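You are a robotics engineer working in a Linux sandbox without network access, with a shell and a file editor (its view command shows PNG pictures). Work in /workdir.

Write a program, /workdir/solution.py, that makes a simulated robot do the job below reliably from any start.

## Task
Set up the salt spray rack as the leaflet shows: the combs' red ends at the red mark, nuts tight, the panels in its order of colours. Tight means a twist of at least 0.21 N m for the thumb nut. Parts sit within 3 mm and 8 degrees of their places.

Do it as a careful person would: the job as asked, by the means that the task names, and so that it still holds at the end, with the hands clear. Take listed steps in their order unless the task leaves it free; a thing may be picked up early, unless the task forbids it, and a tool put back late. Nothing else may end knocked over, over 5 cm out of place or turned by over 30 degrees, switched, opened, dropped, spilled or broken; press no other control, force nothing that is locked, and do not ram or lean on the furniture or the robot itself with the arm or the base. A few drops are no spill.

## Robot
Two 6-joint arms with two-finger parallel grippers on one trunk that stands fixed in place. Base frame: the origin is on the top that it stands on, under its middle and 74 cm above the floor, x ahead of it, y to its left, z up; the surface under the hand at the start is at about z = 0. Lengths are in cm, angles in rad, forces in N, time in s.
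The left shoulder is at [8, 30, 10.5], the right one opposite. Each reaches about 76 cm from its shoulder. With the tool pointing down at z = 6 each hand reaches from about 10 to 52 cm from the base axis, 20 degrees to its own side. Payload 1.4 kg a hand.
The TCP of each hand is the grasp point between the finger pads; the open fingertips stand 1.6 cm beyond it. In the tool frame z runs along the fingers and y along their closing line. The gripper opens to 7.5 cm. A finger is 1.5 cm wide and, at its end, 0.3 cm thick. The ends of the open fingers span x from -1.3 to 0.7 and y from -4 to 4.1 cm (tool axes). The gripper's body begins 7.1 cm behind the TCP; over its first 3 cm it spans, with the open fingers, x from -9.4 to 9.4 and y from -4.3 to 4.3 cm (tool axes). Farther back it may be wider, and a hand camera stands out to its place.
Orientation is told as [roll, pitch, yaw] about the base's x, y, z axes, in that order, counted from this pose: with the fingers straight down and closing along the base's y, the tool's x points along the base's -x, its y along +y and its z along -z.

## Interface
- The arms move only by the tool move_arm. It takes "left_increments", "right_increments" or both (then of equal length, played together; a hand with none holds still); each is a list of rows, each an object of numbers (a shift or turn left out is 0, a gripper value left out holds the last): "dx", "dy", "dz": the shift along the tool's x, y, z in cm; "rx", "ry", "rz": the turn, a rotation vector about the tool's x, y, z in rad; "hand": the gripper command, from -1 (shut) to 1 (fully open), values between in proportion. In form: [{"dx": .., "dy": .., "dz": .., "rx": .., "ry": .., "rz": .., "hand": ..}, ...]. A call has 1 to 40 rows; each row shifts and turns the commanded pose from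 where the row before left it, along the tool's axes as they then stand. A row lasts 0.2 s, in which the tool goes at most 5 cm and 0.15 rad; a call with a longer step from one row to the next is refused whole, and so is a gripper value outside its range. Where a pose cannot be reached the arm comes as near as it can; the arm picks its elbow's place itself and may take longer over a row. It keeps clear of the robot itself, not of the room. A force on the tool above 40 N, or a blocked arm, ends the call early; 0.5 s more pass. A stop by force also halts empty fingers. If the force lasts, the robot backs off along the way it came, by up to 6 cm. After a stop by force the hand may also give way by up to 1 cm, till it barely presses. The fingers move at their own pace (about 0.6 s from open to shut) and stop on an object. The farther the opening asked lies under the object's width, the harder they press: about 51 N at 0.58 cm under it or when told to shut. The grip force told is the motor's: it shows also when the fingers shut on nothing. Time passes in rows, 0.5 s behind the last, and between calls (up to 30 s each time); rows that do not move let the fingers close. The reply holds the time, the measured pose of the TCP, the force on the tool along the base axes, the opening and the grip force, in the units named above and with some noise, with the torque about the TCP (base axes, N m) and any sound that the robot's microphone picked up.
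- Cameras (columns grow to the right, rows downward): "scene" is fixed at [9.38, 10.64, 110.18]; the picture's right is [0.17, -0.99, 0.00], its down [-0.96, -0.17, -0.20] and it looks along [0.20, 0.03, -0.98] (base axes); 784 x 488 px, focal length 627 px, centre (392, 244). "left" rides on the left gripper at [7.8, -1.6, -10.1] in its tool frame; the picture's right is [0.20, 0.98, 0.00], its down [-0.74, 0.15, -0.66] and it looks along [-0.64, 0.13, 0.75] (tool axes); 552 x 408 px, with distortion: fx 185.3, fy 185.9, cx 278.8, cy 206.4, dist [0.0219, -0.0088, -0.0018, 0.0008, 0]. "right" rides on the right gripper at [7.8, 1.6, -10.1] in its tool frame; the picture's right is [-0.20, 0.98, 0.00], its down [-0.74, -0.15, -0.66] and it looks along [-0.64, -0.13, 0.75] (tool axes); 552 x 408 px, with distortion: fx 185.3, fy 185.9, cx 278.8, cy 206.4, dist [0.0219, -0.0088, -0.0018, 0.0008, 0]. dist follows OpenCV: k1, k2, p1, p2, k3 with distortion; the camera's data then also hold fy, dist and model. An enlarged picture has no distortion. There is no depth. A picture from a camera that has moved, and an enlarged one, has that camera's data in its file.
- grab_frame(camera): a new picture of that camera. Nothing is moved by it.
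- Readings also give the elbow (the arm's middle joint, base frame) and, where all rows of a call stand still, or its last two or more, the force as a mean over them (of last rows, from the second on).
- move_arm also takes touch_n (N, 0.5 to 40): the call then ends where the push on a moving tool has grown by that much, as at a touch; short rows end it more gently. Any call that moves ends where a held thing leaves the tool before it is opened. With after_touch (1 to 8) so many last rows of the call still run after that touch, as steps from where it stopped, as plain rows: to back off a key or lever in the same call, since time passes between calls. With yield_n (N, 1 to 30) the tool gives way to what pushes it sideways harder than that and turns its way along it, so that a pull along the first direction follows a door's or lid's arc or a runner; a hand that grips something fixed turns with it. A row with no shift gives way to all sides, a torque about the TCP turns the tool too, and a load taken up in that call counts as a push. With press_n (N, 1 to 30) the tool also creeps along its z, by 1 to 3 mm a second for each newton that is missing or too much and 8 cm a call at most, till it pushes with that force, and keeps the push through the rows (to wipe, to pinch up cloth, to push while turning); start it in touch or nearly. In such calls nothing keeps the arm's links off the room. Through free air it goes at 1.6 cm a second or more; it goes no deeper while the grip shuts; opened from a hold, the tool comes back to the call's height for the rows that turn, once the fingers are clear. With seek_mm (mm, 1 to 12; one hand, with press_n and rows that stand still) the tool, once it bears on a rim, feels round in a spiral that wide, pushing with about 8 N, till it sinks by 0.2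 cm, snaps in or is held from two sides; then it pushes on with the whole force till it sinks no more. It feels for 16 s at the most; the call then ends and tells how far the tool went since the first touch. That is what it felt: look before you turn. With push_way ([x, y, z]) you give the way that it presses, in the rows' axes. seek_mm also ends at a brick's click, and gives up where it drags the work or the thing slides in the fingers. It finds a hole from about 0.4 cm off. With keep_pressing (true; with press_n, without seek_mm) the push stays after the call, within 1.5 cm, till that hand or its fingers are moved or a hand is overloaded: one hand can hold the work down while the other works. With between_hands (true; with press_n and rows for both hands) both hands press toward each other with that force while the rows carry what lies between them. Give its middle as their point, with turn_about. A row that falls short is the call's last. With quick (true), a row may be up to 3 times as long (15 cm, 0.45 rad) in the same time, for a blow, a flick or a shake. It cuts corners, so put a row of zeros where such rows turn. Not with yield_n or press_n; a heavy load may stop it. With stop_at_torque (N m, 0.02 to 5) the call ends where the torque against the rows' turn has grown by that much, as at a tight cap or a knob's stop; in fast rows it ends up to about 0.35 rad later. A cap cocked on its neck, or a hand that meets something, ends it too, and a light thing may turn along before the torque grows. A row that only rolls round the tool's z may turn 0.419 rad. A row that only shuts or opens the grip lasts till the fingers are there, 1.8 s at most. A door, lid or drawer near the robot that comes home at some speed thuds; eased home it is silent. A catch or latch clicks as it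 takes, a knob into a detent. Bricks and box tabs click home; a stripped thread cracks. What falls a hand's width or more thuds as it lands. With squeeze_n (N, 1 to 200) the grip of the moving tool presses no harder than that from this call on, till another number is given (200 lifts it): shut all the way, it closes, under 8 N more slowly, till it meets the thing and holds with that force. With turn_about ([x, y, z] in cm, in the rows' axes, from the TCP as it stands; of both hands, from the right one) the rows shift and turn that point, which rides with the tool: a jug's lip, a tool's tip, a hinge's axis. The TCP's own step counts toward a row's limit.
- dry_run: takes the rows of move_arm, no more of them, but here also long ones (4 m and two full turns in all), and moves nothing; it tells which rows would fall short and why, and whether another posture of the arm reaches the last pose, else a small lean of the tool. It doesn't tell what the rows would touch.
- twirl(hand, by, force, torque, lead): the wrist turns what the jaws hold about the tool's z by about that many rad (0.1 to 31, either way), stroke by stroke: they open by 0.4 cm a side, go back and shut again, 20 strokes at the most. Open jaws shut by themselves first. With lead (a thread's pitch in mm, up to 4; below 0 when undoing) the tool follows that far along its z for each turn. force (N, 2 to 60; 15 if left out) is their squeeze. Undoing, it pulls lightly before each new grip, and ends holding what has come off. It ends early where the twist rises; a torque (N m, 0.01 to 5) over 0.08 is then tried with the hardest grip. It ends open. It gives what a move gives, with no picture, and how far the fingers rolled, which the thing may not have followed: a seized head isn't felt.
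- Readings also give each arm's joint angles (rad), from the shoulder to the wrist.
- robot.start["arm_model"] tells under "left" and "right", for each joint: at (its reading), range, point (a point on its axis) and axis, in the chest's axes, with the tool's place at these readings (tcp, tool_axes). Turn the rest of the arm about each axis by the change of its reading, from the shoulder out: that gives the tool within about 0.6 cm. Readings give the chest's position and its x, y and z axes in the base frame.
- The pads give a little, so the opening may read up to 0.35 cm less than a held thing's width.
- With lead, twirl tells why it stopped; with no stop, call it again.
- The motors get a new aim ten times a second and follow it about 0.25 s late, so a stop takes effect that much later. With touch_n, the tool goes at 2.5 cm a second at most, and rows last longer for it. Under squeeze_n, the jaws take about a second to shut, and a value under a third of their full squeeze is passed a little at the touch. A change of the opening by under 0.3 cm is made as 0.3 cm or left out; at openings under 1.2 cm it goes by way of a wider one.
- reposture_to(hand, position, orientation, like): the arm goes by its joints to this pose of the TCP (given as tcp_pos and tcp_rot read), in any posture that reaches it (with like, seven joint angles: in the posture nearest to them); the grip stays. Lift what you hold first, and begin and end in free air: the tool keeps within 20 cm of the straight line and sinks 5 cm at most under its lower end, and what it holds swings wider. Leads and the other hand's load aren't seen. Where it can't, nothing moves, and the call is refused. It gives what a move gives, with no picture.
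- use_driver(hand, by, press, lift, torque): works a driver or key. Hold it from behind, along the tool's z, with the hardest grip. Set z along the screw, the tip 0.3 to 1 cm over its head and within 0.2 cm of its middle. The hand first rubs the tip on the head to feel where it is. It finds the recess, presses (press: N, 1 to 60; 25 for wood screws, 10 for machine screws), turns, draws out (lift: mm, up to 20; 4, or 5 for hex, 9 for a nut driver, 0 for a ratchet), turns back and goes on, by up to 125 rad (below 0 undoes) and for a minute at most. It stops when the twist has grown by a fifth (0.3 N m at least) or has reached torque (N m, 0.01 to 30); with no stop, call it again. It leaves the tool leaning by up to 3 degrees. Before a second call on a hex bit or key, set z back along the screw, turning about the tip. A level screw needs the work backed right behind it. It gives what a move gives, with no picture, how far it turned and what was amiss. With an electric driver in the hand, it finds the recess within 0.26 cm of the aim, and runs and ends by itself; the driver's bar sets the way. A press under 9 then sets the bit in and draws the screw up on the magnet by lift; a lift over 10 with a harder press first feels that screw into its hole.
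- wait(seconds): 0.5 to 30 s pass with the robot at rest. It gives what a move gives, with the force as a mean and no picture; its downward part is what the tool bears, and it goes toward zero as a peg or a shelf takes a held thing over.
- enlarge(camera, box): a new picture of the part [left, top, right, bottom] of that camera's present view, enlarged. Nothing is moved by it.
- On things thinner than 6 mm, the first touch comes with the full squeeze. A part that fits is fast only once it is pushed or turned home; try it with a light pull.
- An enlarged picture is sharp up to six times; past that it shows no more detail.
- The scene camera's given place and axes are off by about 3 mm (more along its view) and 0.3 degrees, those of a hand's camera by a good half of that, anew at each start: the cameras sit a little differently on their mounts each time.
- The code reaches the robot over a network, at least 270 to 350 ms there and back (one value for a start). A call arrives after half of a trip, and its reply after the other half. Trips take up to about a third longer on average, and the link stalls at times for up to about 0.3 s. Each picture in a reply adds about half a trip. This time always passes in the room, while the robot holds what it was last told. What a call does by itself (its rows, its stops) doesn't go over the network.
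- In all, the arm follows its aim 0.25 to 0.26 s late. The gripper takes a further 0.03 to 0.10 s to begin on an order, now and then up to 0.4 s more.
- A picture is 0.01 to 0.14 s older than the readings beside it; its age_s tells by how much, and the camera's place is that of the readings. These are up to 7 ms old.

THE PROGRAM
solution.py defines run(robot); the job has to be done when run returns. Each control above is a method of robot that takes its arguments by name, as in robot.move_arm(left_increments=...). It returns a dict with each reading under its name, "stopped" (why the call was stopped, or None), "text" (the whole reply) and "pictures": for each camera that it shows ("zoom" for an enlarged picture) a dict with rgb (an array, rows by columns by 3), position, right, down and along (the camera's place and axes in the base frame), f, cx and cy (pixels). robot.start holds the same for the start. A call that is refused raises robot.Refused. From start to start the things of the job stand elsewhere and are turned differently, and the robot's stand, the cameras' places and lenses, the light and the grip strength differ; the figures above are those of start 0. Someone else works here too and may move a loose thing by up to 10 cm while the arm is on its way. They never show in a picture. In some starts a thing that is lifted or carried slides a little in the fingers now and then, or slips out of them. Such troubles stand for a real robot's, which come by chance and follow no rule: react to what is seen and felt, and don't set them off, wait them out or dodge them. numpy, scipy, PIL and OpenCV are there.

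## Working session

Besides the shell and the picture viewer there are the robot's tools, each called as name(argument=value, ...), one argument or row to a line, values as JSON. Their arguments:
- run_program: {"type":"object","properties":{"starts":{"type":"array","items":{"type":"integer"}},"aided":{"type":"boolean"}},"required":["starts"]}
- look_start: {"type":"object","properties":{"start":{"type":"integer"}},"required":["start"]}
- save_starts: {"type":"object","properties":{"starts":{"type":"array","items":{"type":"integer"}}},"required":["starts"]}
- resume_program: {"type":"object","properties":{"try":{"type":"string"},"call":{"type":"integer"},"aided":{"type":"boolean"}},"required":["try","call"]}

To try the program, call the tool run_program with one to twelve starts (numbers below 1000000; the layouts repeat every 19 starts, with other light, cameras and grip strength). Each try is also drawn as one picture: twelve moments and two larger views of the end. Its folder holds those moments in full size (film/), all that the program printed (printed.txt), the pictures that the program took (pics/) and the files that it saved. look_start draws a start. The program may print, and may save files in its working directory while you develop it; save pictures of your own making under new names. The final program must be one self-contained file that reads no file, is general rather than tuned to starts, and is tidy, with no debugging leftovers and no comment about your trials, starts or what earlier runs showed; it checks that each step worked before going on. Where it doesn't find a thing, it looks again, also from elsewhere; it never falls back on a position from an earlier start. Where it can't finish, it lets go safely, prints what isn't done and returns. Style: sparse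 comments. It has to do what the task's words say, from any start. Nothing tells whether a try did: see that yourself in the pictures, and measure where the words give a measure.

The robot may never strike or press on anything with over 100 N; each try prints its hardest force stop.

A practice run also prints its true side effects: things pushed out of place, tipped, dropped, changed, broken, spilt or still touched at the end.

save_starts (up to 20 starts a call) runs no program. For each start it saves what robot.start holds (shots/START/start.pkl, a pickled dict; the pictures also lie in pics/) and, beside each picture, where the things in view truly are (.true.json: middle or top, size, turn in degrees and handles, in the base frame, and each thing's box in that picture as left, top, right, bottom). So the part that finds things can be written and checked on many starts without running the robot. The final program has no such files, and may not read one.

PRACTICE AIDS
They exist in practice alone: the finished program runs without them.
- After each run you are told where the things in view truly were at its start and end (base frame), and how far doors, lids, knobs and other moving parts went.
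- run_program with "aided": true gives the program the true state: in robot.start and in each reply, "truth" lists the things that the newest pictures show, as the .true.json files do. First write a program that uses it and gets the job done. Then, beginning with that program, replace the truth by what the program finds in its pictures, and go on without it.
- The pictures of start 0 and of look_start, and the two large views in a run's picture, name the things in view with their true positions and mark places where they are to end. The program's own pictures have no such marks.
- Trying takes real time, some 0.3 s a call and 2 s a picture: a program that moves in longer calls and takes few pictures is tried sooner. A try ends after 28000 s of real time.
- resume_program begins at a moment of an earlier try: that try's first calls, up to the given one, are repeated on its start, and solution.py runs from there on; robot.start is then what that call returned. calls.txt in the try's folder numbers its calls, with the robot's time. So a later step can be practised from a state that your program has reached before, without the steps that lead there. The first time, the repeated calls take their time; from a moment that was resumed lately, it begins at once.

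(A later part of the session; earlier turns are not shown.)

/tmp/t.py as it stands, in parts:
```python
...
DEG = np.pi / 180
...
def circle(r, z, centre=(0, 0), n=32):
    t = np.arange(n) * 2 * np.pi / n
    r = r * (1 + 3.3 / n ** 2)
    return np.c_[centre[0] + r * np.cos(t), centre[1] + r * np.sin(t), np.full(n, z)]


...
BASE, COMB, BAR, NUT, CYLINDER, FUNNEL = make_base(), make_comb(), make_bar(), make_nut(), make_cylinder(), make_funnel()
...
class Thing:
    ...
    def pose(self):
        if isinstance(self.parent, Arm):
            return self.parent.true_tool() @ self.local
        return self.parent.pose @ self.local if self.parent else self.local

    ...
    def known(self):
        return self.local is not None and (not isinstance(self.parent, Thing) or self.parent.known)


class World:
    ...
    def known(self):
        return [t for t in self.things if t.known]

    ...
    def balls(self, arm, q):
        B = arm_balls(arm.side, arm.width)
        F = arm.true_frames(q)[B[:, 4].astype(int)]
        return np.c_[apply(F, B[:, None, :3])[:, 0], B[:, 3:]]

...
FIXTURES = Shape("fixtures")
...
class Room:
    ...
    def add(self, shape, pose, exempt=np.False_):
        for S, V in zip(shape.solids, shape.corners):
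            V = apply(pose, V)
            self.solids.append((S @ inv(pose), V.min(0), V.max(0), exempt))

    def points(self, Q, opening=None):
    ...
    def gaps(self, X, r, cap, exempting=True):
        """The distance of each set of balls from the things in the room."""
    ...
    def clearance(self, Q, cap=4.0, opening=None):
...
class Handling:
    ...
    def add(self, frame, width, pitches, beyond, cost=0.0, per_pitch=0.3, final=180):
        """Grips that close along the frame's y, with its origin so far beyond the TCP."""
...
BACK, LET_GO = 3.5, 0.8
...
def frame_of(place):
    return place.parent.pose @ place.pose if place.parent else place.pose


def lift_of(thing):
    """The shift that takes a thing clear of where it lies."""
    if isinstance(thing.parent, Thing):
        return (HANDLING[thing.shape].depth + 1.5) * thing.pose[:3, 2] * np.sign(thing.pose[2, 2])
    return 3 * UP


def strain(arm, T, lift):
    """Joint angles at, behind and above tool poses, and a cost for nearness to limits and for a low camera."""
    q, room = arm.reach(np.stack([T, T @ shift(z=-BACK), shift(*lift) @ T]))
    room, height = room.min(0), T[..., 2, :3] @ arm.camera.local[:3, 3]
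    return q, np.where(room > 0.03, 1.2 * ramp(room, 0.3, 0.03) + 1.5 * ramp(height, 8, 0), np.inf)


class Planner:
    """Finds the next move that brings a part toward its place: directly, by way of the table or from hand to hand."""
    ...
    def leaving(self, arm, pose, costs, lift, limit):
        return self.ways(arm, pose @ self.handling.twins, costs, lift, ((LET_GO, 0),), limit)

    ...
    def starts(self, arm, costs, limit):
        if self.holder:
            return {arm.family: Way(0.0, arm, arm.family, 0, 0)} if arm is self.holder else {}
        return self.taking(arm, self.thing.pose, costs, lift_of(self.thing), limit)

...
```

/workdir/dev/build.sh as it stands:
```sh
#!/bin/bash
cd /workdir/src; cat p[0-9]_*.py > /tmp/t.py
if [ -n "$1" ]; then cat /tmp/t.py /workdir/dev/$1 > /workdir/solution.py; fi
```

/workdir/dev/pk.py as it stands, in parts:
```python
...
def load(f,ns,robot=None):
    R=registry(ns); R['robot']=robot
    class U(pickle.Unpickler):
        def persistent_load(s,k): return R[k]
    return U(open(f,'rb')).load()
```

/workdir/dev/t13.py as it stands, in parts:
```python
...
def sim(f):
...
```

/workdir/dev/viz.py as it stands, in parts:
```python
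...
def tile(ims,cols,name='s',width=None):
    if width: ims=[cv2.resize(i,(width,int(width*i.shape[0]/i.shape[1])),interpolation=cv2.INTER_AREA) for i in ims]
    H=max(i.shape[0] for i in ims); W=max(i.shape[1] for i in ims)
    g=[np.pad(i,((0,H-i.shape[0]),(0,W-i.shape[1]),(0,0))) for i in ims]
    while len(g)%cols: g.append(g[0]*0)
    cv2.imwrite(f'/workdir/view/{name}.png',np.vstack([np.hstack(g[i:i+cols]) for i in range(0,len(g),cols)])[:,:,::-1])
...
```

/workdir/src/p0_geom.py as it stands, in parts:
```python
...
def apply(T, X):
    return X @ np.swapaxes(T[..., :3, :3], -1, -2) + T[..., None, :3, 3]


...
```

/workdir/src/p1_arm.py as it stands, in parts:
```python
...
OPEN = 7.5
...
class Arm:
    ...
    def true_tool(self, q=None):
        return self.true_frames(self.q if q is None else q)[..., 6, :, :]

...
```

```bash
cd /workdir; cat src/p7_job.py; cat dev/t13.py dev/pk.py dev/viz.py dev/fake.py dev/mkworlds.py
```

```text
# ---------------------------------------------------------------- the job

COLOURS = {"red": (0.6, 0, -1.1), "blue": (-0.3, 0.38, -1.0), "green": (-0.55, -0.3, -0.75),
           "gold": (0.1, -0.45, -0.7), "silver": (-0.1, -0.02, -0.7), "black": (-0.05, -0.03, -1.35)}


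def name_colours(tints):
    """Gives six tints one name each, or None if that is in doubt."""
    if tints[:, 3].min() < 40:
        return None
    cost = (((tints[:, None, :3] / tints[:, None, 3:] - np.array(list(COLOURS.values()))) * [1, 1, 0.5]) ** 2).sum(2)
    orders = np.array(list(itertools.permutations(range(6))))
    totals = cost[np.arange(6), orders].sum(1)
    best, second = np.argsort(totals)[:2]
    return [list(COLOURS)[i] for i in orders[best]] if totals[second] - totals[best] > 0.06 else None


def around(point, radius):
    return point + box(-radius, radius, -radius, radius, -0.5 * radius, 0.5 * radius)


def moved(shape, A, B):
    corners = np.vstack(shape.corners)
    return norm(apply(A, corners) - apply(B, corners), axis=1).max()


class Job:
    def __init__(self, robot):
        self.robot, self.world = robot, World(robot)
        self.arms, self.base = self.world.arms, self.world.base
        self.placed = {}

    # ------------------------------------------------------------ moving

    def travel(self, arm, q, touch=()):
        room = Room(self.world, arm, touch=touch)
        arm.follow(room.paced(room.route(arm.q, q)))

    def glide(self, arm, poses, step=0.8, learn=False):
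        """Moves the tool along straight lines through some poses."""
        rows, last = [], arm.true_tool()
        for pose in poses:
            d = untwist(inv(last) @ pose)
            count = int(max(norm(d[:3]), 12 * norm(d[3:])) / step) + 1
            rows += [blend(last, pose, t) for t in np.arange(1, count + 1) / count]
            last = pose
        Q, room = arm.reach(np.array(rows))
        if room[-1] < -0.03:
            raise Trouble(f"out of reach of the {arm.name} arm")
        arm.follow(np.clip(Q, LOW, HIGH), learn)

    def stand_off(self, arm, pose, distances):
        """Goes to the first of the poses at these distances that is in reach and clear."""
        Q, room = arm.reach(np.array([pose(d) for d in distances]))
        clear = Room(self.world, arm).clearance(Q, 1.0)
        good = np.flatnonzero((room > 0.01) & (clear >= clear[-1] - 0.05))
        if not len(good):
            raise Trouble(f"out of reach of the {arm.name} arm")
        self.travel(arm, Q[good[0]])
        return distances[good[0]]

    def park(self, arm):
        if np.abs(arm.q - REST).max() > 0.1:
            self.travel(arm, REST)

    # ------------------------------------------------------------ looking

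    def look(self, camera, points=None, things=None):
        picture = self.world.shoot(camera, points)
        seen = self.world.review(picture, things)
        if things is None:
            if not self.world.surveyed:
                self.world.measure_table(picture)
            self.world.search_all(picture)
        return seen

    def viewpoint(self, point):
        """An empty arm and joint angles from which its camera sees a point well."""
        options = []
        for arm in self.arms:
            if not arm.held:
                Q = RNG.uniform([-1.7, -0.9, -0.8, -1.3, -0.7, -1.8], [1.7, 0.9, 1.0, -0.15, 0.7, 1.8], (8000, 6))
                T = arm.true_tool(Q)
                Y = apply(inv(T @ arm.camera.local), point[None])[:, 0]
                U, rise = arm.camera.lens.pixels(Y), unit((T @ arm.camera.local)[:, :3, 3] - point)[:, 2]
                good = (Y[:, 2] > 10) & (np.abs(U - [276, 105]) < [150, 60]).all(1) & (T[:, 2, 3] > 14)
                cost = np.abs(norm(Y, axis=1) - 24) + 15 * np.abs(rise - 0.8) + RNG.uniform(0, 12, len(Q))
                best = np.flatnonzero(good)[np.argsort(cost[good])[:30]]
                if len(best):
                    options += [(cost[i], arm, Q[i]) for i in best[Room(self.world, arm).clearance(Q[best]) > 3]]
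        for _, arm, q in sorted(options, key=first):
            pose = arm.true_tool(q) @ arm.camera.local
            if not self.world.cover(arm.camera, pose=pose).hides(apply(inv(pose), point[None] + 3 * UP))[0]:
                return arm, q
        return min(options, key=first)[1:] if options else None

    def look_at(self, point, radius):
        choice = self.viewpoint(point)
        if choice is None:
            return self.look(self.world.cameras["scene"], around(point, 2 * radius))
        arm, q = choice
        if not self.world.other(arm).held:
            self.park(self.world.other(arm))
        if not arm.held:
            arm.open(OPEN)
        self.travel(arm, q)
        seen = self.look(arm.camera)
        return {**seen, **{t: s for t, s in self.look(arm.camera, around(point, radius)).items() if s is not None}}

    def look_round(self, wanted, tries):
        """Looks from here and there, most of all where little has been seen, till these things are found."""
        world = self.world
        for _ in range(tries):
            unsure = [t for t in wanted if t.known and t.sightings < 2]
            if unsure:
                self.look_at(unsure[0].pose[:3, 3], 10)
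            elif all(t.known for t in wanted):
                return
            else:
                odds = world.interest ** 2 * world.over_table(world.cells)
                self.look_at(world.cells[RNG.choice(len(odds), p=odds / odds.sum())], 12)

    def survey(self):
        world, scene = self.world, self.world.cameras["scene"]
        for arm in self.arms:
            arm.resync()
            arm.follow([arm.q + [0, -0.15, -0.1, 0, 0, 0], REST])
        self.look(scene)
        for y in np.linspace(world.table[0] + 25, world.table[1] - 25, 3):
            self.look(scene, box(5, 58, y - 20, y + 20, 0, 5))
        for arm in self.arms:
            for swing in (-0.85, 0, 0.85):
                q = REST + [swing * arm.side, 0, 0, 0, 0, 0]
                if Room(world, arm).clearance(q)[0] > 2 and (swing <= 0 or abs(world.table[arm.side > 0]) > 60):
                    self.travel(arm, q)
                    self.look(arm.camera)
            self.park(arm)
        self.look_round(world.things, 14)
        world.surveyed = True

    def colour_order(self):
        """Reads the leaflet's row of panels from the red end, and names the panels."""
        world, panels = self.world, self.world.all(PANEL)
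        for _ in range(8):
            self.look_round([world.leaflet, world.block], 10)
            order, names = name_colours(world.leaflet.tints), name_colours(np.array([p.tints[0] for p in panels]))
            if order and names:
                return [panels[names.index(colour)] for colour in order], order
            thing, point = (world.block, 6 * UP) if order else (world.leaflet, LEAFLET.patches[3][0])
            if thing.known:
                self.look_at(apply(thing.pose, point[None])[0], 10)
        raise Trouble("the colours cannot be told")

    # ------------------------------------------------------------ taking

    def grasp(self, thing, way):
        world, arm, handling = self.world, way.arm, HANDLING[thing.shape]
        twin, G, planned = handling.twins[way.twin], handling.grips[way.family], thing.pose

        def goal(back):
            return thing.pose @ twin @ G @ shift(z=-back)

        def check(seen):
            if True not in seen or not thing.known or moved(thing.shape, planned, thing.pose) > 1.3:
                raise Trouble(f"the {thing} is not where it was")

        def close_look():
            return self.look(arm.camera, around(goal(-1)[:3, 3], 3.5), [thing]).get(thing)

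        arm.open(way.opening)
        back = self.stand_off(arm, goal, (7, 5, BACK))
        check([self.look(arm.camera).get(thing), thing.known and close_look()])
        above = goal(BACK)
        try:
            self.glide(arm, [goal(back - 1), goal(1.5)], learn=True)
            check([close_look() is not False])
            self.glide(arm, [goal(0)], 0.5)
            arm.settle(arm.reach(goal(0))[0], shift(z=0.8), np.array([0.12, 0.09, 0.12, 0.02, 0.03, 0.02]), 4)
            arm.shut(handling.squeeze)
            if abs(arm.width + 0.1 - handling.widths[way.family]) > 0.45:
                raise Trouble(f"the fingers missed the {thing}")
        except Trouble:
            arm.open(way.opening)
            self.glide(arm, [above])
            raise
        slip = untwist(inv(goal(0)) @ arm.true_tool()) * [1, 0, 1, 0, 1, 0]
        A = adjoint(G @ shift(z=0.8))
        world.put(thing, arm, inv(G @ twist(slip)), A @ spread([0.15, 0.03, 0.15], [1, 2, 1]) @ A.T)
        arm.held, arm.family = thing, way.family

    def check_hold(self, arm):
        """Makes sure that the part is in the hand, and sees how."""
        thing = arm.held
        for leeway, points in ((1, None), (3, around(arm.true_tool()[:3, 3], 6)), (6, None)):
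            if self.world.observe(self.world.shoot(arm.camera, points), thing, leeway):
                return
        raise Trouble(f"the {thing} is not seen in the hand")

    def pick(self, thing, way):
        self.park(self.world.other(way.arm))
        lift = lift_of(thing)
        self.grasp(thing, way)
        self.glide(way.arm, [shift(*lift) @ way.arm.true_tool()], 0.6)
        self.check_hold(way.arm)

    def let_go(self, arm, width, gap):
        arm.held = None
        arm.open(width + gap)
        self.glide(arm, [arm.true_tool() @ shift(z=-BACK)])

    def hand_over(self, thing, pose, way):
        giver, width = thing.parent, HANDLING[thing.shape].widths[thing.parent.family]
        self.park(way.arm)
        self.travel(giver, giver.reach(pose)[0])
        self.check_hold(giver)
        self.grasp(thing, way)
        self.let_go(giver, width, 1.2)
        self.check_hold(way.arm)
        self.park(giver)

    # ------------------------------------------------------------ setting down

    def offset(self, thing, place):
        """A part's pose in its place's frame, turned to the nearest pose that looks the same."""
        M = inv(frame_of(place)) @ thing.pose
        if thing.shape.round:
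            return M @ rz(-np.arctan2(M[1, 0] - M[0, 1], M[0, 0] + M[1, 1]))
        return max(M @ np.array(thing.shape.twins), key=np.trace)

    def height(self, thing, place):
        """How far the highest point of a part's underside is above where it belongs."""
        corners = np.vstack(thing.shape.corners)
        feet = corners[corners[:, 2] < corners[:, 2].min() + 0.01]
        return (apply(self.offset(thing, place), feet) - feet)[:, 2].max()

    def seated(self, thing, place, within=0.25):
        M, middle = self.offset(thing, place), np.vstack(thing.shape.corners).mean(0)[None]
        return (norm(apply(M, middle) - middle) < within and norm(untwist(M)[3:]) < 6 * DEG
                and self.height(thing, place) < within)

    def watch(self, arm, thing, place):
        """Close looks at a part and its seat."""
        things = [self.base, *self.world.children(self.base), *([thing] if thing.parent is arm else [])]
        F = frame_of(place) @ shift(z=place.depth)
        spots = {COMB: [(-11, 0, 1, 5), (11, 0, 1, 5)], PANEL: [(0, 0, 1.5, 5)], FUNNEL: [(0, 0, 1.5, 5)]}
        seen = [self.look(arm.camera, around(apply(F, np.array([s[:3]]))[0], s[3]), things)
                for s in spots.get(thing.shape, [(0, 0, 0, 4.5)])]
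        return any(s.get(thing) for s in seen)

    def steer(self, arm, thing, place, goal):
        """Looks and corrects till the part in hand is seen at its goal."""
        tolerance = HANDLING[thing.shape].tolerance
        for attempt in range(5):
            if not self.watch(arm, thing, place):
                self.check_hold(arm)
            frame = inv(goal()) @ frame_of(place) @ shift(z=(inv(frame_of(place)) @ goal() @ thing.local)[2, 3])
            error = np.abs(untwist(inv(arm.true_tool() @ frame) @ goal() @ frame) / tolerance).max()
            if error > 1:
                arm.settle(arm.reach(goal())[0], frame, 0.8 * tolerance, 5)
            if error < 1.7:
                return

    def bring(self, arm, thing, place, twin):
        """Carries a part to just above its seat; returns the tool's pose for any height of the part."""
        def goal(height):
            return frame_of(place) @ shift(z=height) @ twin @ inv(thing.local)

        self.park(self.world.other(arm))
        planned = frame_of(place)
        above = self.stand_off(arm, goal, place.depth + np.array([4, 2.5, 1.5]))
        seen = self.look(arm.camera)
        if not seen.get(thing):
            self.check_hold(arm)
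        if place.parent and (not self.base.known or seen.get(self.base) is False or moved(thing.shape, planned, frame_of(place)) > 1.3):
            raise Trouble("the base is not where it was")
        if place.parent:
            self.watch(arm, thing, place)
        self.glide(arm, [goal(above - 0.5), goal(place.depth + 0.4)], 0.6, learn=True)
        return goal

    def set_down(self, thing, place, twin):
        arm, world = thing.parent, self.world
        self.glide(arm, [self.bring(arm, thing, place, twin)(-0.15)], 0.3)
        pose = frame_of(place) @ twin
        pose[:2, 3] = thing.pose[:2, 3]
        world.put(thing, None, pose, world.on_table(thing.shape, pose, 0.3, 2))
        self.let_go(arm, HANDLING[thing.shape].widths[arm.family], 1.2)
        self.look(arm.camera)

    def insert(self, thing, place, twin):
        arm, world = thing.parent, self.world
        goal = self.bring(arm, thing, place, twin)
        for attempt in range(6):
            self.steer(arm, thing, place, lambda: goal(place.depth + 0.3))
            for height in ([place.depth - 0.6] if place.depth > 1 else []) + [-0.25]:
                self.glide(arm, [goal(height)], 0.3)
                world.loosen(thing, 0.1 * world.slack(thing))
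                self.watch(arm, thing, place)
                if self.height(thing, place) > max(height + 0.35, 0.2):
                    break
            else:
                if self.seated(thing, place):
                    break
            up = frame_of(place)[:3, 2] * max(place.depth + 0.4 - self.offset(thing, place)[2, 3], 0.4)
            self.glide(arm, [shift(*up) @ arm.true_tool()], 0.4)
        else:
            raise Trouble(f"the {thing} does not go into its place")
        self.leave(arm, thing, place)

    def leave(self, arm, thing, place):
        self.world.attach(thing, self.base)
        self.world.loosen(thing, spread(0.06, 1.5 if thing.shape is not COMB else 0.2))
        self.let_go(arm, HANDLING[thing.shape].widths[arm.family], LET_GO)
        if not self.watch(arm, thing, place) and not self.look(arm.camera).get(thing):
            self.world.forget(thing)
        elif self.seated(thing, place, 0.3):
            self.placed[thing] = place

    def deliver(self, parts, place):
        """Brings one of some equal parts to a place."""
        world, troubles = self.world, 0
        while troubles < 10:
            try:
                if any(t in self.placed for t in parts):
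                    return
                held = [t for t in parts if isinstance(t.parent, Arm)]
                self.look_round([self.base], 10)
                if not any(t.known for t in parts):
                    self.look_round(parts[:1], 10)
                plans = []
                for thing in held or [t for t in parts if t.known]:
                    try:
                        plans.append((*Planner(world, thing, place, 0.2 + 0.5 * troubles).plan(), thing))
                    except Trouble:
                        pass
                if not plans:
                    raise Trouble(f"no way to bring a {parts[0]} to its place")
                _, way, (where, how), thing = min(plans, key=first)
                if not held:
                    self.pick(thing, way)
                elif isinstance(how, Way):
                    self.hand_over(thing, where, how)
                elif where is place:
                    troubles += 1
                    self.insert(thing, place, how)
                else:
                    troubles += 1
                    self.set_down(thing, where, how)
            except Trouble as trouble:
                troubles += 1
                self.recover(trouble)
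        raise Trouble(f"a {parts[0]} could not be put in its place")

    def recover(self, trouble):
        pass

    def fit_all(self, shape, poses):
        for pose in poses:
            place = Place(self.base, pose, HANDLING[shape].depth)
            if not any(np.allclose(p.pose, pose) for p in self.placed.values()):
                self.deliver([t for t in self.world.all(shape) if t not in self.placed], place)
from viz import *
import pk
STEPS=[(COMB,shift(0,y,PLATE)) for y in GROOVES]+[(BAR,shift(k*STUD_X,STUD_Y,PLATE+1.5)) for k in(-1,1)]+[(NUT,shift(k*STUD_X,STUD_Y,STUD_TOP)) for k in(-1,1)]+[(PANEL,shift(x,STUD_Y,PLATE+0.8)@ry(LEAN)) for x in SLOTS[::-1]]+[(CYLINDER,shift(k*RING_X,RING_Y,PLATE)) for k in(-1,1)]+[(FUNNEL,shift(k*RING_X,RING_Y,6.82)) for k in(-1,1)]
def sim(f):
    w=pk.load(f,vars(TT)); out=[]; placed=set(); t0=time.time()
    for a in w.arms: a.q=REST.copy()
    order=list(np.array(w.all(PANEL))[[2,4,1,5,0,3]])
    for shape,pose in STEPS:
        parts=[order.pop(0)] if shape is PANEL else [t for t in w.all(shape) if t not in placed and t.known]
        place=Place(w.base,pose,HANDLING[shape].depth); s=shape.name[:3]+':'; h=HANDLING[shape]
        for it in range(8):
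            held=[t for t in parts if isinstance(t.parent,Arm)]; plans=[]
            for t in held or parts:
                try: plans.append((*Planner(w,t,place,0.2).plan(),t))
                except Trouble: pass
            if not plans:
                s+='FAIL'
                for t in held: t.parent.held=None
                for t in (held or parts)[:1]: t.parent,t.local=w.base,pose; placed.add(t)
                break
            c,way,(where,how),t=min(plans,key=first)
            if not held: t.parent,t.local=way.arm,inv(h.grips[way.family]); way.arm.held,way.arm.family=t,way.family; s+=f'{way.arm.name[0].upper()}{c:.0f}'
            elif isinstance(how,Way): t.parent.held=None; t.parent,t.local=how.arm,inv(h.grips[how.family]); how.arm.held,how.arm.family=t,how.family; s+='h'
            elif where is place: t.parent.held=None; t.parent,t.local=w.base,pose@(shift(z=-1.7) if shape is NUT else np.eye(4)); placed.add(t); break
            else: t.parent.held=None; t.parent,t.local=None,where.pose@how; s+='r'
        out.append(s)
    print(f.split('/')[-1],f'{time.time()-t0:.0f}s',*out,flush=True)
if __name__=='__main__':
    from multiprocessing import Pool
    Pool(2).map(sim,[f'../worlds/start{s}.pkl' for s in sys.argv[1:]] or sorted(glob.glob('../worlds/*.pkl')),1)
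import pickle,io
def registry(ns):
    R={k:v for k,v in ns.items() if isinstance(v,(type,ns['Shape'])) and (not isinstance(v,type) or k in('Arm','Thing','World','Lens','Job','Place','Way','Picture','Shape'))}
    return R
def dump(obj,f,ns,robot=None):
    R={id(v):k for k,v in registry(ns).items()}
    if robot is not None: R[id(robot)]='robot'
    class P(pickle.Pickler):
        def persistent_id(s,o): return R.get(id(o))
        def reducer_override(s,o):
            if isinstance(o,tuple) and hasattr(o,'_fields'): return type(o),tuple(o)
            return NotImplemented
    with open(f,'wb') as h: P(h,protocol=4).dump(obj)
def load(f,ns,robot=None):
    R=registry(ns); R['robot']=robot
    class U(pickle.Unpickler):
        def persistent_load(s,k): return R[k]
    return U(open(f,'rb')).load()
import sys; sys.path.insert(0,'/tmp')
from t import *
import t as TT
import pickle,time,glob
np.set_printoptions(precision=2,suppress=True,linewidth=200)
NAMES={'rack base':'base','slotted comb':'comb','clamp bar':'bar','thumb nut':'nut','fog cylinder':'cylinder','fog funnel':'funnel','funnel stand':'stand','panel block':'block'}
def middle(t):
    V=apply(t.pose,np.vstack(t.shape.corners)); return (V.max(0)+V.min(0))/2
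def overlay(w,p,k=1.5,things=None):
    im=cv2.resize(p.rgb,None,fx=k,fy=k,interpolation=cv2.INTER_CUBIC)
    for t in things or w.known():
        c=Contour(p,t.shape,inv(p.eye.pose)@t.pose,w.cover(p.eye,[t]))
        for u in c.U: im[int(u[1]*k),int(u[0]*k)]=(255,0,255)
    return im
def tile(ims,cols,name='s',width=None):
    if width: ims=[cv2.resize(i,(width,int(width*i.shape[0]/i.shape[1])),interpolation=cv2.INTER_AREA) for i in ims]
    H=max(i.shape[0] for i in ims); W=max(i.shape[1] for i in ims)
    g=[np.pad(i,((0,H-i.shape[0]),(0,W-i.shape[1]),(0,0))) for i in ims]
    while len(g)%cols: g.append(g[0]*0)
    cv2.imwrite(f'/workdir/view/{name}.png',np.vstack([np.hstack(g[i:i+cols]) for i in range(0,len(g),cols)])[:,:,::-1])
def fitview(p,fit,k=2,pad=25):
    im=cv2.resize(p.rgb,None,fx=k,fy=k,interpolation=cv2.INTER_CUBIC); c=fit.contour
    for u,m in zip(c.U,fit.met): cv2.circle(im,(int(u[0]*k),int(u[1]*k)),1,(0,255,0) if m else (255,0,255),-1)
    lo=np.maximum(c.U.min(0)-pad,0)*k; hi=(c.U.max(0)+pad)*k
    return im[int(lo[1]):int(hi[1]),int(lo[0]):int(hi[0])]
import sys,pickle,time; sys.path.insert(0,'/workdir')
import numpy as np
import solution as S
from solution import *
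class Fake:
    def __init__(s,n):
        s.start=pickle.load(open(f'/workdir/shots/{n}/start.pkl','rb')); s.start['truth']=[]; s.r=dict(s.start); s.r['stopped']=None
        s.arm={h:Arm(s,h) for h in('left','right')}; s.T={h:s.arm[h].tool(s.arm[h].q) for h in s.arm}; s.rows=0
    def rep(s,h):
        T=s.T[h]; a=s.arm[h]; q=a.solve(T)[0]; k=a.side
        s.r[h+'_joint angles']=[-k*q[0],q[1],0,q[2]+np.pi/2,q[3]+np.pi/2,k*q[4]+np.pi/2,k*q[5]]; s.r[h+'_tcp_pos']=T[:3,3]; s.r[h+'_tcp_rot']=Rotation.from_matrix((T@DOWN)[:3,:3]).as_euler('xyz'); return s.r
    def reposture_to(s,hand,position,orientation):
        T=shift(*position); T[:3,:3]=Rotation.from_euler('xyz',orientation).as_matrix(); s.T[hand]=T@DOWN; return s.rep(hand)
    def move_arm(s,**k):
        for h in s.arm:
            for r in k.get(h+'_increments',[]): s.T[h]=s.T[h]@twist(np.array([r.get(x,0) for x in('dx','dy','dz','rx','ry','rz')])); s.rows+=1
            s.rep(h)
        return s.r
    def grab_frame(s,camera): return s.start
    def enlarge(s,camera,box): return {'pictures':{'zoom':s.start['pictures'][camera]}}
if __name__=='__main__':
    t=time.time(); f=Fake(int(sys.argv[1])); S.run(f); print(f.rows,time.time()-t)
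from t2 import *
import pk
def one(f):
    w=replay(f); w.surveyed=True; pk.dump(w,'/workdir/worlds/'+f.split('/')[-2][4:]+'.pkl',vars(TT),w.robot); sys.stdout.flush()
if __name__=='__main__':
    from multiprocessing import Pool
    Pool(2).map(one,sorted(glob.glob('../runs/012_*/log.pkl')))
```

View /workdir/start0/pics/000_scene.png

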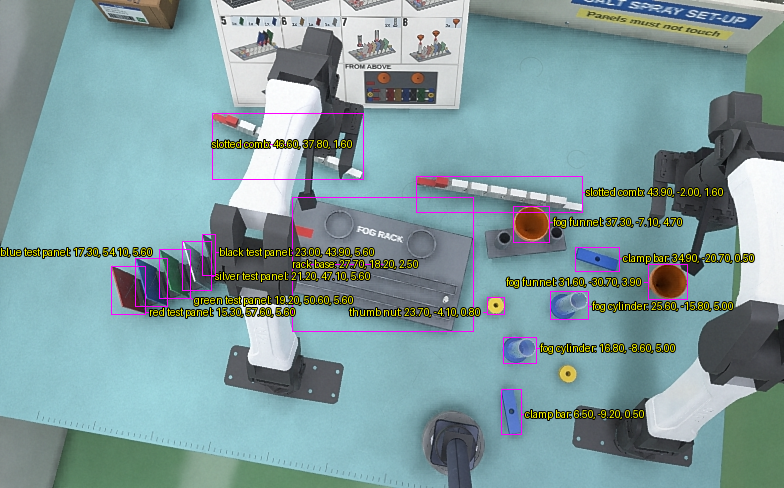

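```bash
cd /workdir; dev/build.sh; cd dev; export OMP_NUM_THREADS=1 OPENBLAS_NUM_THREADS=1; time python t13.py; ls ../shots | head -30; ls ../runs
```

```text
start0.pkl 2s com:L1 com:L2 bar:L4 bar:R3 nut:L1 nut:R1 pan:L2 pan:L2 pan:L2 pan:L2 pan:L1 pan:L1 cyl:L0 cyl:R1 fun:L1 fun:R1
start10.pkl 4s com:R0 com:L1 bar:R3 bar:R3 nut:R1 nut:R0 pan:FAIL pan:R4 pan:FAIL pan:R1 pan:FAIL pan:L3 cyl:L0 cyl:R0 fun:R1 fun:R1
start15.pkl 3s com:R1 com:L4rL0 bar:R3 bar:R11rR3 nut:R0 nut:R1 pan:L0 pan:L0 pan:L0 pan:L0 pan:L0 pan:L0 cyl:R0 cyl:L1 fun:R1 fun:R1
start2.pkl 1s com:L1 com:L1 bar:L3 bar:L4 nut:L1 nut:L0 pan:L2 pan:L1 pan:L1 pan:L1 pan:L1 pan:L1 cyl:L1 cyl:L1 fun:L1 fun:L1
start17.pkl 3s com:L1 com:L1 bar:FAIL bar:L15h nut:L1 nut:L1 pan:L3 pan:L3 pan:L2 pan:L3 pan:L2 pan:L2 cyl:L1 cyl:R1 fun:L1 fun:L2
start5.pkl 2s com:L0 com:L1 bar:L4 bar:FAIL nut:L0 nut:L0 pan:L2 pan:L2 pan:L3 pan:L1 pan:FAIL pan:L1 cyl:L1 cyl:R3 fun:L1 fun:L2
start7.pkl 4s com:R0 com:L2 bar:R3 bar:FAIL nut:R0 nut:R0 pan:R5 pan:FAIL pan:FAIL pan:FAIL pan:R2 pan:R2 cyl:R1 cyl:R4 fun:R1 fun:FAIL
start8.pkl 3s com:R1 com:L1 bar:R3 bar:FAIL nut:R1 nut:R1 pan:FAIL pan:R5 pan:FAIL pan:R1 pan:L8 pan:R2 cyl:R0 cyl:R0 fun:R1 fun:R1
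0
1
10
11
12
13
14
15
16
17
18
2
3
4
5
6
7
8
9
002_start1
003_start2
004_start17
005_start4
005_start5
005_start8
006_start10
006_start3
007_start10
007_start3
008_start13
009_start5
010_start13
010_start8
011_start1
011_start16
012_start0
012_start10
012_start15
012_start17
012_start2
012_start5
012_start7
012_start8
013_start10
013_start15
013_start5
013_start8
real	0m12.163s
user	0m21.568s
sys	0m1.147s
```

```bash
cd /workdir/dev; export OMP_NUM_THREADS=1 OPENBLAS_NUM_THREADS=1
cat > top.py <<'E'
from viz import *
import pk
def top(w,k=3.0,arms=False):
    im=np.full((int(75*k),int(170*k),3),235,np.uint8)
    def px(X): return np.c_[(90-X[:,1])*k,(66-X[:,0])*k].astype(np.int32)
    cols={'comb':(200,0,0),'bar':(0,0,255),'nut':(200,170,0),'cylinder':(0,150,255),'funnel':(255,120,0),'panel':(0,130,0)}
    for t in w.known():
        for V in t.shape.corners: cv2.polylines(im,[cv2.convexHull(px(apply(t.pose,V)))],True,cols.get(t.shape.name,(60,60,60)),1)
        if t.shape in(BASE,COMB): cv2.circle(im,tuple(px(apply(t.pose,t.shape.anchor[None]))[0].tolist()),3,(255,0,0),-1)
    for a in w.arms:
        cv2.circle(im,tuple(px(a.root[None])[0].tolist()),int(5*k),(0,0,0),1)
        if arms:
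            for b in w.balls(a,a.q): cv2.circle(im,tuple(px(b[None,:3])[0].tolist()),int(b[3]*k),(120,120,120),1)
    cv2.circle(im,tuple(px(np.zeros((1,3)))[0].tolist()),int(5*k),(0,0,0),1)
    return im
if __name__=='__main__':
    ims=[]
    for s in sys.argv[1:]:
        im=top(pk.load(f'../worlds/start{s}.pkl',vars(TT))); cv2.putText(im,s,(5,15),0,0.5,(0,0,0)); ims.append(im)
    tile(ims,2)
E
python top.py 5 7 8 10 17 15
```

```text
(no output)
```

View /workdir/view/s.png

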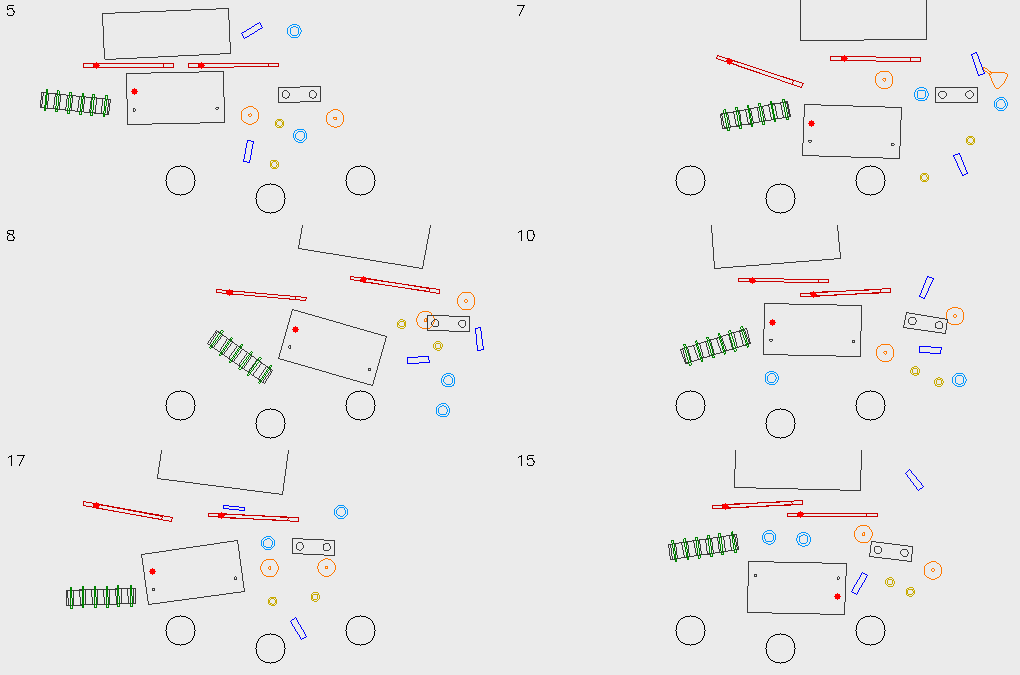

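```bash
cd /workdir/dev; export OMP_NUM_THREADS=1 OPENBLAS_NUM_THREADS=1
cat > t14.py <<'E'
import t13
from t13 import *
old=Planner.plan
def plan(self):
    try: return old(self)
    except Trouble:
        h=self.handling; target=frame_of(self.place); lift=(self.place.depth+1.5)*target[:3,2]; s=f'   {self.thing} at {self.thing.pose[:3,3]} -> {target[:3,3]}'
        for arm in self.world.arms:
            st=self.starts(arm,h.costs,3000); en=self.leaving(arm,target,h.costs+h.final,lift,3000)
            r1=np.isfinite(strain(arm,(self.thing.pose@h.twins)[:,None]@h.grips,lift_of(self.thing))[1]).sum(); r2=np.isfinite(strain(arm,(target@h.twins)[:,None]@h.grips,lift)[1]).sum()
            s+=f' | {arm.name} starts {len(st)}/{r1} ends {len(en)}/{r2} both {len(set(st)&set(en))}'
        print(s); raise
Planner.plan=plan
for s in sys.argv[1:]: sim(f'../worlds/start{s}.pkl')
E
python t14.py 5 7 8 10 17
```

```text
   bar at [55.81  6.05  0.48] -> [29.33 45.26  2.72] | left starts 0/60 ends 12/176 both 0 | right starts 0/34 ends 0/0 both 0
   bar at [55.81  6.05  0.48] -> [29.84 17.67  2.72] | left starts 0/60 ends 12/178 both 0 | right starts 0/34 ends 0/82 both 0
   panel at [32.58 74.88  0.62] -> [29.47 37.93  2.02] | left starts 30/30 ends 50/62 both 0 | right starts 0/0 ends 0/0 both 0
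start5.pkl 3s com:L0 com:L1 bar:L4 bar:FAIL nut:L0 nut:L0 pan:L2 pan:L2 pan:L3 pan:L1 pan:FAIL pan:L1 cyl:L1 cyl:R3 fun:L1 fun:L2
   bar at [ 44.68 -65.89   0.49] -> [ 17.91 -37.6    2.7 ] | left starts 0/0 ends 0/72 both 0 | right starts 12/136 ends 0/358 both 0
   panel at [26.64 14.08  0.64] -> [ 18.26 -27.84   2.03] | left starts 98/100 ends 0/0 both 0 | right starts 36/40 ends 0/12 both 0
   panel at [28.87  2.32  0.58] -> [ 18.39 -24.34   2.04] | left starts 100/110 ends 0/0 both 0 | right starts 52/56 ends 0/16 both 0
   panel at [25.89 18.    0.62] -> [ 18.51 -20.84   2.05] | left starts 92/92 ends 0/0 both 0 | right starts 24/28 ends 8/30 both 0
   funnel at [ 43.24 -67.96   0.21] -> [ 27.49 -16.64   6.84] | left starts 0/0 ends 6/44 both 0 | right starts 0/79 ends 8/66 both 0
   funnel at [ 43.24 -67.96   0.21] -> [ 26.95 -31.63   6.8 ] | left starts 0/0 ends 0/33 both 0 | right starts 0/79 ends 6/39 both 0
start7.pkl 4s com:R0 com:L2 bar:R3 bar:FAIL nut:R0 nut:R0 pan:R5 pan:FAIL pan:FAIL pan:FAIL pan:R2 pan:R2 cyl:R1 cyl:R3 fun:R2 fun:FAIL
   bar at [ 27.98 -69.78   0.49] -> [ 17.77 -33.13   2.72] | left starts 0/0 ends 0/66 both 0 | right starts 146/248 ends 0/166 both 0
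   panel at [23.18 11.52  0.57] -> [ 19.49 -27.1    2.03] | left starts 62/64 ends 0/8 both 0 | right starts 2/2 ends 8/28 both 0
   panel at [25.47 14.78  0.64] -> [ 21.41 -20.37   2.03] | left starts 60/62 ends 0/8 both 0 | right starts 0/0 ends 48/62 both 0
start8.pkl 4s com:R1 com:L1 bar:R3 bar:FAIL nut:R1 nut:R1 pan:FAIL pan:R5 pan:FAIL pan:R1 pan:L8 pan:R2 cyl:R0 cyl:R1 fun:R1 fun:R2
   panel at [25.06 23.36  0.58] -> [ 27.22 -18.29   2.02] | left starts 104/106 ends 0/0 both 0 | right starts 2/16 ends 62/62 both 0
   panel at [23.89 27.17  0.58] -> [ 27.34 -11.29   2.03] | left starts 60/88 ends 2/2 both 0 | right starts 0/14 ends 72/76 both 0
   panel at [22.69 31.    0.58] -> [27.45 -4.29  2.05] | left starts 40/48 ends 16/24 both 0 | right starts 0/12 ends 82/86 both 0
start10.pkl 4s com:R0 com:L1 bar:R3 bar:R3 nut:R1 nut:R0 pan:FAIL pan:R4 pan:FAIL pan:R1 pan:FAIL pan:L3 cyl:L0 cyl:R0 fun:R1 fun:R1
   bar at [ 6.46 -9.49  0.51] -> [19.56 38.82  2.69] | left starts 142/272 ends 0/228 both 0 | right starts 148/350 ends 0/64 both 0
   bar at [46.75 11.99  0.98] -> [19.56 38.82  2.69] | left starts 36/50 ends 0/228 both 0 | right starts 6/110 ends 0/64 both 0
start17.pkl 4s com:L1 com:L1 bar:FAIL bar:L13h nut:L0 nut:L1 pan:L3 pan:L3 pan:L2 pan:L3 pan:L2 pan:L2 cyl:L1 cyl:R1 fun:L1 fun:L2
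```

```bash
cd /workdir/dev; export OMP_NUM_THREADS=1 OPENBLAS_NUM_THREADS=1
cat > why.py <<'E'
from viz import *
def why(world,room,q,opening):
    """limiting terms for one posture"""
    X,F=room.points(q,opening); r,hand=room.balls[:,3],room.balls[:,4]>3; out={}
    h=X[...,2]-r; out['table']=(h+np.abs(room.finger)*np.interp(h,(0.05,0.2,1.2),(0,0.7,0))).min()
    names=['fix']*len(FIXTURES.solids)
    keep=room.solids
    for t in [None]+world.known():
        room.solids=[]; room.add(FIXTURES if t is None else t.shape,np.eye(4) if t is None else t.pose)
        g=[room.gaps(X[:,i:i+1],r[i:i+1],3.0,False)[0] for i in range(len(r))]; i=int(np.argmin(g))
        if g[i]<1: out[f'{t.shape.name if t else "fix"}{world.things.index(t) if t else ""}@{room.balls[i,:3].round(1).tolist()}L{room.balls[i,4]:.0f}']=g[i]
    room.solids=keep
    for n,(a,b,radius) in zip(('column','upper'),((room.arm.root*[1,1,0],room.arm.root,5.5),(F[:,1,None,:3,3],F[:,2,None,:3,3],4.0))):
        t=np.clip(((X[:,hand]-a)*(b-a)).sum(-1)/((b-a)**2).sum(-1),0,1)
        d=(norm(X[:,hand]-a-t[...,None]*(b-a),axis=-1)-radius-r[hand])[0]; out[f'{n}@{room.balls[hand][d.argmin(),:3].round(1).tolist()}']=d.min()
    return {k:round(float(v),2) for k,v in sorted(out.items(),key=lambda kv:kv[1]) if v<0.6}
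def explain(pl,arm,pose,costs,lift,gap,n=3):
    h=pl.handling; fam=np.flatnonzero(np.isfinite(costs)); poses=pose@h.twins
    q,cost=strain(arm,poses[:,None]@pl.grips[fam],lift); j,i=np.nonzero(np.isfinite(cost))
    if not len(i): return
    op=np.minimum(h.widths[fam[i]]+gap,OPEN)
    C=np.array([pl.rooms[arm].clearance(Q[j,i],1.5,op) for Q in q])
    for k in np.argsort(-C.min(0))[:n]:
        s=C[:,k].argmin(); T=arm.true_tool(q[s,j[k],i[k]])
        print('     ',arm.name,'fam',fam[i[k]],'clear',C[:,k],'q',(q[s,j[k],i[k]]/DEG).round(),'z',T[:3,2],why(pl.world,pl.rooms[arm],q[s,j[k],i[k]],op[k]))
E
cat > t14.py <<'E'
import t13
from t13 import *
from why import *
old=Planner.plan
def plan(self):
    try: return old(self)
    except Trouble:
        h=self.handling; target=frame_of(self.place); lift=(self.place.depth+1.5)*target[:3,2]; s=f'   {self.thing}{self.world.things.index(self.thing)} at {self.thing.pose[:3,3]} -> {target[:3,3]}'
        S=E=0
        for arm in self.world.arms:
            st=self.starts(arm,h.costs,3000); en=self.leaving(arm,target,h.costs+h.final,lift,3000); S+=len(st);E+=len(en)
            s+=f' | {arm.name} starts {len(st)} ends {len(en)} both {len(set(st)&set(en))}'
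        print(s)
        for arm in self.world.arms:
            if not S: explain(self,arm,self.thing.pose,h.costs,lift_of(self.thing),1.1,1)
            if not E: explain(self,arm,target,h.costs+h.final,lift,LET_GO,1)
        raise
Planner.plan=plan
for s in sys.argv[1:]: sim(f'../worlds/start{s}.pkl')
E
python t14.py 5 7 8 17
```

```text
   bar11 at [55.81  6.05  0.48] -> [29.33 45.26  2.72] | left starts 0 ends 12 both 0 | right starts 0 ends 0 both 0
      left fam 17 clear [-0.75 -0.83 -0.66] q [-20.  41. -17. -57. -23. -27.] z [ 0.33 -0.55 -0.77] {'leaflet0@[-0.2, 3.0, -7.4]L6': -0.83, 'fix@[-8.2, 3.0, -7.4]L6': 0.41}
      right fam 290 clear [-4.42 -4.42 -2.61] q [  53.   71.  -10. -153.  -50.   87.] z [ 1.    0.02 -0.  ] {'table': -4.42, 'funnel3@[16.3, 0.0, 6.0]L2': -2.35, 'base1@[0.0, 0.0, 7.4]L4': -1.3, 'leaflet0@[-5.5, -1.0, -4.3]L6': -0.7, 'comb7@[0.0, 0.0, 7.4]L4': -0.1, 'comb8@[0.0, 0.0, 3.7]L4': -0.09, 'bar11@[-1.2, -0.2, 0.7]L6': 0.55}
   bar11 at [55.81  6.05  0.48] -> [29.84 17.67  2.72] | left starts 0 ends 12 both 0 | right starts 0 ends 0 both 0
      left fam 17 clear [-0.75 -0.83 -0.66] q [-20.  41. -17. -57. -23. -27.] z [ 0.33 -0.55 -0.77] {'leaflet0@[-0.2, 3.0, -7.4]L6': -0.83, 'fix@[-8.2, 3.0, -7.4]L6': 0.41}
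      right fam 290 clear [-4.42 -4.42 -2.61] q [  53.   71.  -10. -153.  -50.   87.] z [ 1.    0.02 -0.  ] {'table': -4.42, 'funnel3@[16.3, 0.0, 6.0]L2': -2.35, 'base1@[0.0, 0.0, 7.4]L4': -1.3, 'leaflet0@[-5.5, -1.0, -4.3]L6': -0.7, 'comb7@[0.0, 0.0, 7.4]L4': -0.1, 'comb8@[0.0, 0.0, 3.7]L4': -0.09, 'bar11@[-1.2, -0.2, 0.7]L6': 0.55}
   panel14 at [32.58 74.88  0.62] -> [29.47 37.93  2.02] | left starts 30 ends 50 both 0 | right starts 0 ends 0 both 0
start5.pkl 3s com:L0 com:L1 bar:L4 bar:FAIL nut:L0 nut:L0 pan:L2 pan:L2 pan:L3 pan:L1 pan:FAIL pan:L1 cyl:L1 cyl:R3 fun:L1 fun:L2
   bar12 at [ 44.68 -65.89   0.49] -> [ 17.91 -37.6    2.7 ] | left starts 0 ends 0 both 0 | right starts 12 ends 0 both 0
      right fam 21 clear [0.05 1.   1.5 ] q [-19.  16.  29. -19.  -7.  19.] z [-0.5   0.02 -0.86] {'comb8@[0.4, 0.4, -0.3]L6': 0.05}
   panel18 at [26.64 14.08  0.64] -> [ 18.26 -27.84   2.03] | left starts 98 ends 0 both 0 | right starts 36 ends 0 both 0
      right fam 124 clear [-0.67  0.8   1.01] q [-23. -16.  37. -17.  20.  26.] z [ 0.01  0.34 -0.94] {'upper@[8.8, 1.7, -11.0]': -0.67}
   panel15 at [28.87  2.32  0.58] -> [ 18.39 -24.34   2.04] | left starts 100 ends 0 both 0 | right starts 52 ends 0 both 0
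      right fam 124 clear [-1.12 -0.06  0.11] q [-12. -19.  39. -20.  21.  15.] z [ 0.01  0.34 -0.94] {'upper@[8.8, 1.7, -11.0]': -1.12}
   panel19 at [25.89 18.    0.62] -> [ 18.51 -20.84   2.05] | left starts 92 ends 0 both 0 | right starts 24 ends 8 both 0
   funnel4 at [ 43.24 -67.96   0.21] -> [ 27.49 -16.64   6.84] | left starts 0 ends 6 both 0 | right starts 0 ends 8 both 0
      right fam 10 clear [-0.53  0.06 -0.24] q [-67.  49. -24. -56.  33. -44.] z [ 0.63 -0.15 -0.76] {'table': -0.53, 'panel16@[0.0, 0.0, 6.0]L1': -0.28, 'panel18@[0.0, 0.0, 6.0]L1': -0.16, 'funnel4@[0.5, 0.2, 0.7]L6': 0.54}
   funnel4 at [ 43.24 -67.96   0.21] -> [ 26.95 -31.63   6.8 ] | left starts 0 ends 0 both 0 | right starts 0 ends 6 both 0
      right fam 10 clear [-0.53  0.06 -0.24] q [-67.  49. -24. -56.  33. -44.] z [ 0.63 -0.15 -0.76] {'table': -0.53, 'panel16@[0.0, 0.0, 6.0]L1': -0.28, 'panel18@[0.0, 0.0, 6.0]L1': -0.16, 'funnel4@[0.5, 0.2, 0.7]L6': 0.54}
start7.pkl 4s com:R0 com:L2 bar:R3 bar:FAIL nut:R0 nut:R0 pan:R5 pan:FAIL pan:FAIL pan:FAIL pan:R2 pan:R2 cyl:R1 cyl:R3 fun:R2 fun:FAIL
   bar11 at [ 27.98 -69.78   0.49] -> [ 17.77 -33.13   2.72] | left starts 0 ends 0 both 0 | right starts 146 ends 0 both 0
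      right fam 174 clear [0.05 1.31 1.5 ] q [-14.   7.  33. -17.   1.  -3.] z [-0.33  0.1  -0.94] {'comb7@[-1.5, 0.4, -0.3]L6': 0.05}
   panel16 at [23.18 11.52  0.57] -> [ 19.49 -27.1    2.03] | left starts 62 ends 0 both 0 | right starts 2 ends 8 both 0
   panel15 at [25.47 14.78  0.64] -> [ 21.41 -20.37   2.03] | left starts 60 ends 0 both 0 | right starts 0 ends 48 both 0
start8.pkl 4s com:R1 com:L1 bar:R3 bar:FAIL nut:R1 nut:R1 pan:FAIL pan:R5 pan:FAIL pan:R1 pan:L8 pan:R2 cyl:R0 cyl:R1 fun:R1 fun:R2
   bar11 at [ 6.46 -9.49  0.51] -> [19.56 38.82  2.69] | left starts 142 ends 0 both 0 | right starts 148 ends 0 both 0
      left fam 246 clear [0.05 1.31 1.5 ] q [ 21.  13.  26. -20.   5. -14.] z [-0.34 -0.05 -0.94] {'comb7@[0.4, -0.4, -0.3]L6': 0.05}
   bar12 at [46.75 11.99  0.98] -> [19.56 38.82  2.69] | left starts 36 ends 0 both 0 | right starts 6 ends 0 both 0
      left fam 246 clear [0.05 1.31 1.5 ] q [ 21.  13.  26. -20.   5. -14.] z [-0.34 -0.05 -0.94] {'comb7@[0.4, -0.4, -0.3]L6': 0.05}
start17.pkl 4s com:L1 com:L1 bar:FAIL bar:L14h nut:L1 nut:L1 pan:L3 pan:L3 pan:L2 pan:L3 pan:L2 pan:L2 cyl:L1 cyl:R1 fun:L1 fun:L2
```

```bash
cd /workdir; cat runs/013_start5/calls.txt | head -8; ls runs/013_start5 runs/013_start5/pics | head -20; cat dev/e8.py | head -30; cat runs/013_start5/pics/$(ls runs/013_start5/pics | grep json | sed -n 5p) | head -c 900
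```

```text
1 0.9 s reposture_to
2 3.9 s move_arm
3 4.9 s reposture_to
4 7.9 s move_arm
5 8.2 s grab_frame
6 11.6 s enlarge
7 12.7 s enlarge
8 14.1 s enlarge
runs/013_start5:
calls.txt
film
film.png
log.pkl
pics
printed.txt
solution.py

runs/013_start5/pics:
000_left.json
000_left.png
000_right.json
000_right.png
000_scene.json
000_scene.png
006_scene.json
006_scene.png
007_zoom.json
007_zoom.png

import pickle
REST=np.array([0,-0.5,0.15,-0.14,0,0])
def run(robot):
    w=World(robot); log=[]; truth={}
    def keep(name,r,key,look=True):
        log.append((name,r['pictures'][key],[a.q.copy() for a in w.arms]))
        for t in r.get('truth',[]): truth[(t['name'],tuple(t['centre']))]=t
        p=Picture(r['pictures'][key],w.cameras[name]); w.age()
        if look: w.review(p); w.search_all(p)
    for t in robot.start['truth']: truth[(t['name'],tuple(t['centre']))]=t
    for a in w.arms:
        a.resync(); a.follow([a.q+[0,-0.15,-0.1,0,0,0],REST])
    keep('scene',robot.grab_frame(camera='scene'),'scene')
    cam=w.cameras['scene']; L=cam.lens
    U=np.clip(L.pixels(apply(inv(cam.pose),box(-3,58,w.table[0]+5,w.table[1]-12,0,8))),0,L.size); lo,hi=U.min(0),U.max(0)
    size=L.size*0.56*((hi-lo)/L.size).max()
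    for f in ((0,0),(1,0),(0,1),(1,1)):
        c=np.clip(lo+(hi-lo-size)*f,0,L.size-size); keep('scene',robot.enlarge(camera='scene',box=np.r_[c,c+size].astype(int).tolist()),'zoom')
    for a in w.arms:
        for sw in (-0.85,0,0.85):
            g=REST+[sw*a.side,0,0,0,0,0]; room=Room(w,a)
            if room.clearance(g)[0]<2 or (sw>0 and abs(w.table[a.side>0])<60): continue
            a.follow(room.paced(room.route(a.q,g)))
            keep(a.name,robot.grab_frame(camera=a.name),a.name)
        room=Room(w,a); a.follow(room.paced(room.route(a.q,REST)))
    w.surveyed=True
    try:
      for a in w.arms:
        for i in range(22):
{"position": [-22.89, 87.39, 70.68], "right": [-0.7153, -0.6988, 0.0], "down": [-0.4331, 0.4434, -0.7847], "along": [0.5484, -0.5613, -0.6198], "f": 1253.3, "cx": 690.6, "cy": 307.5, "age_s": 0.046}
```

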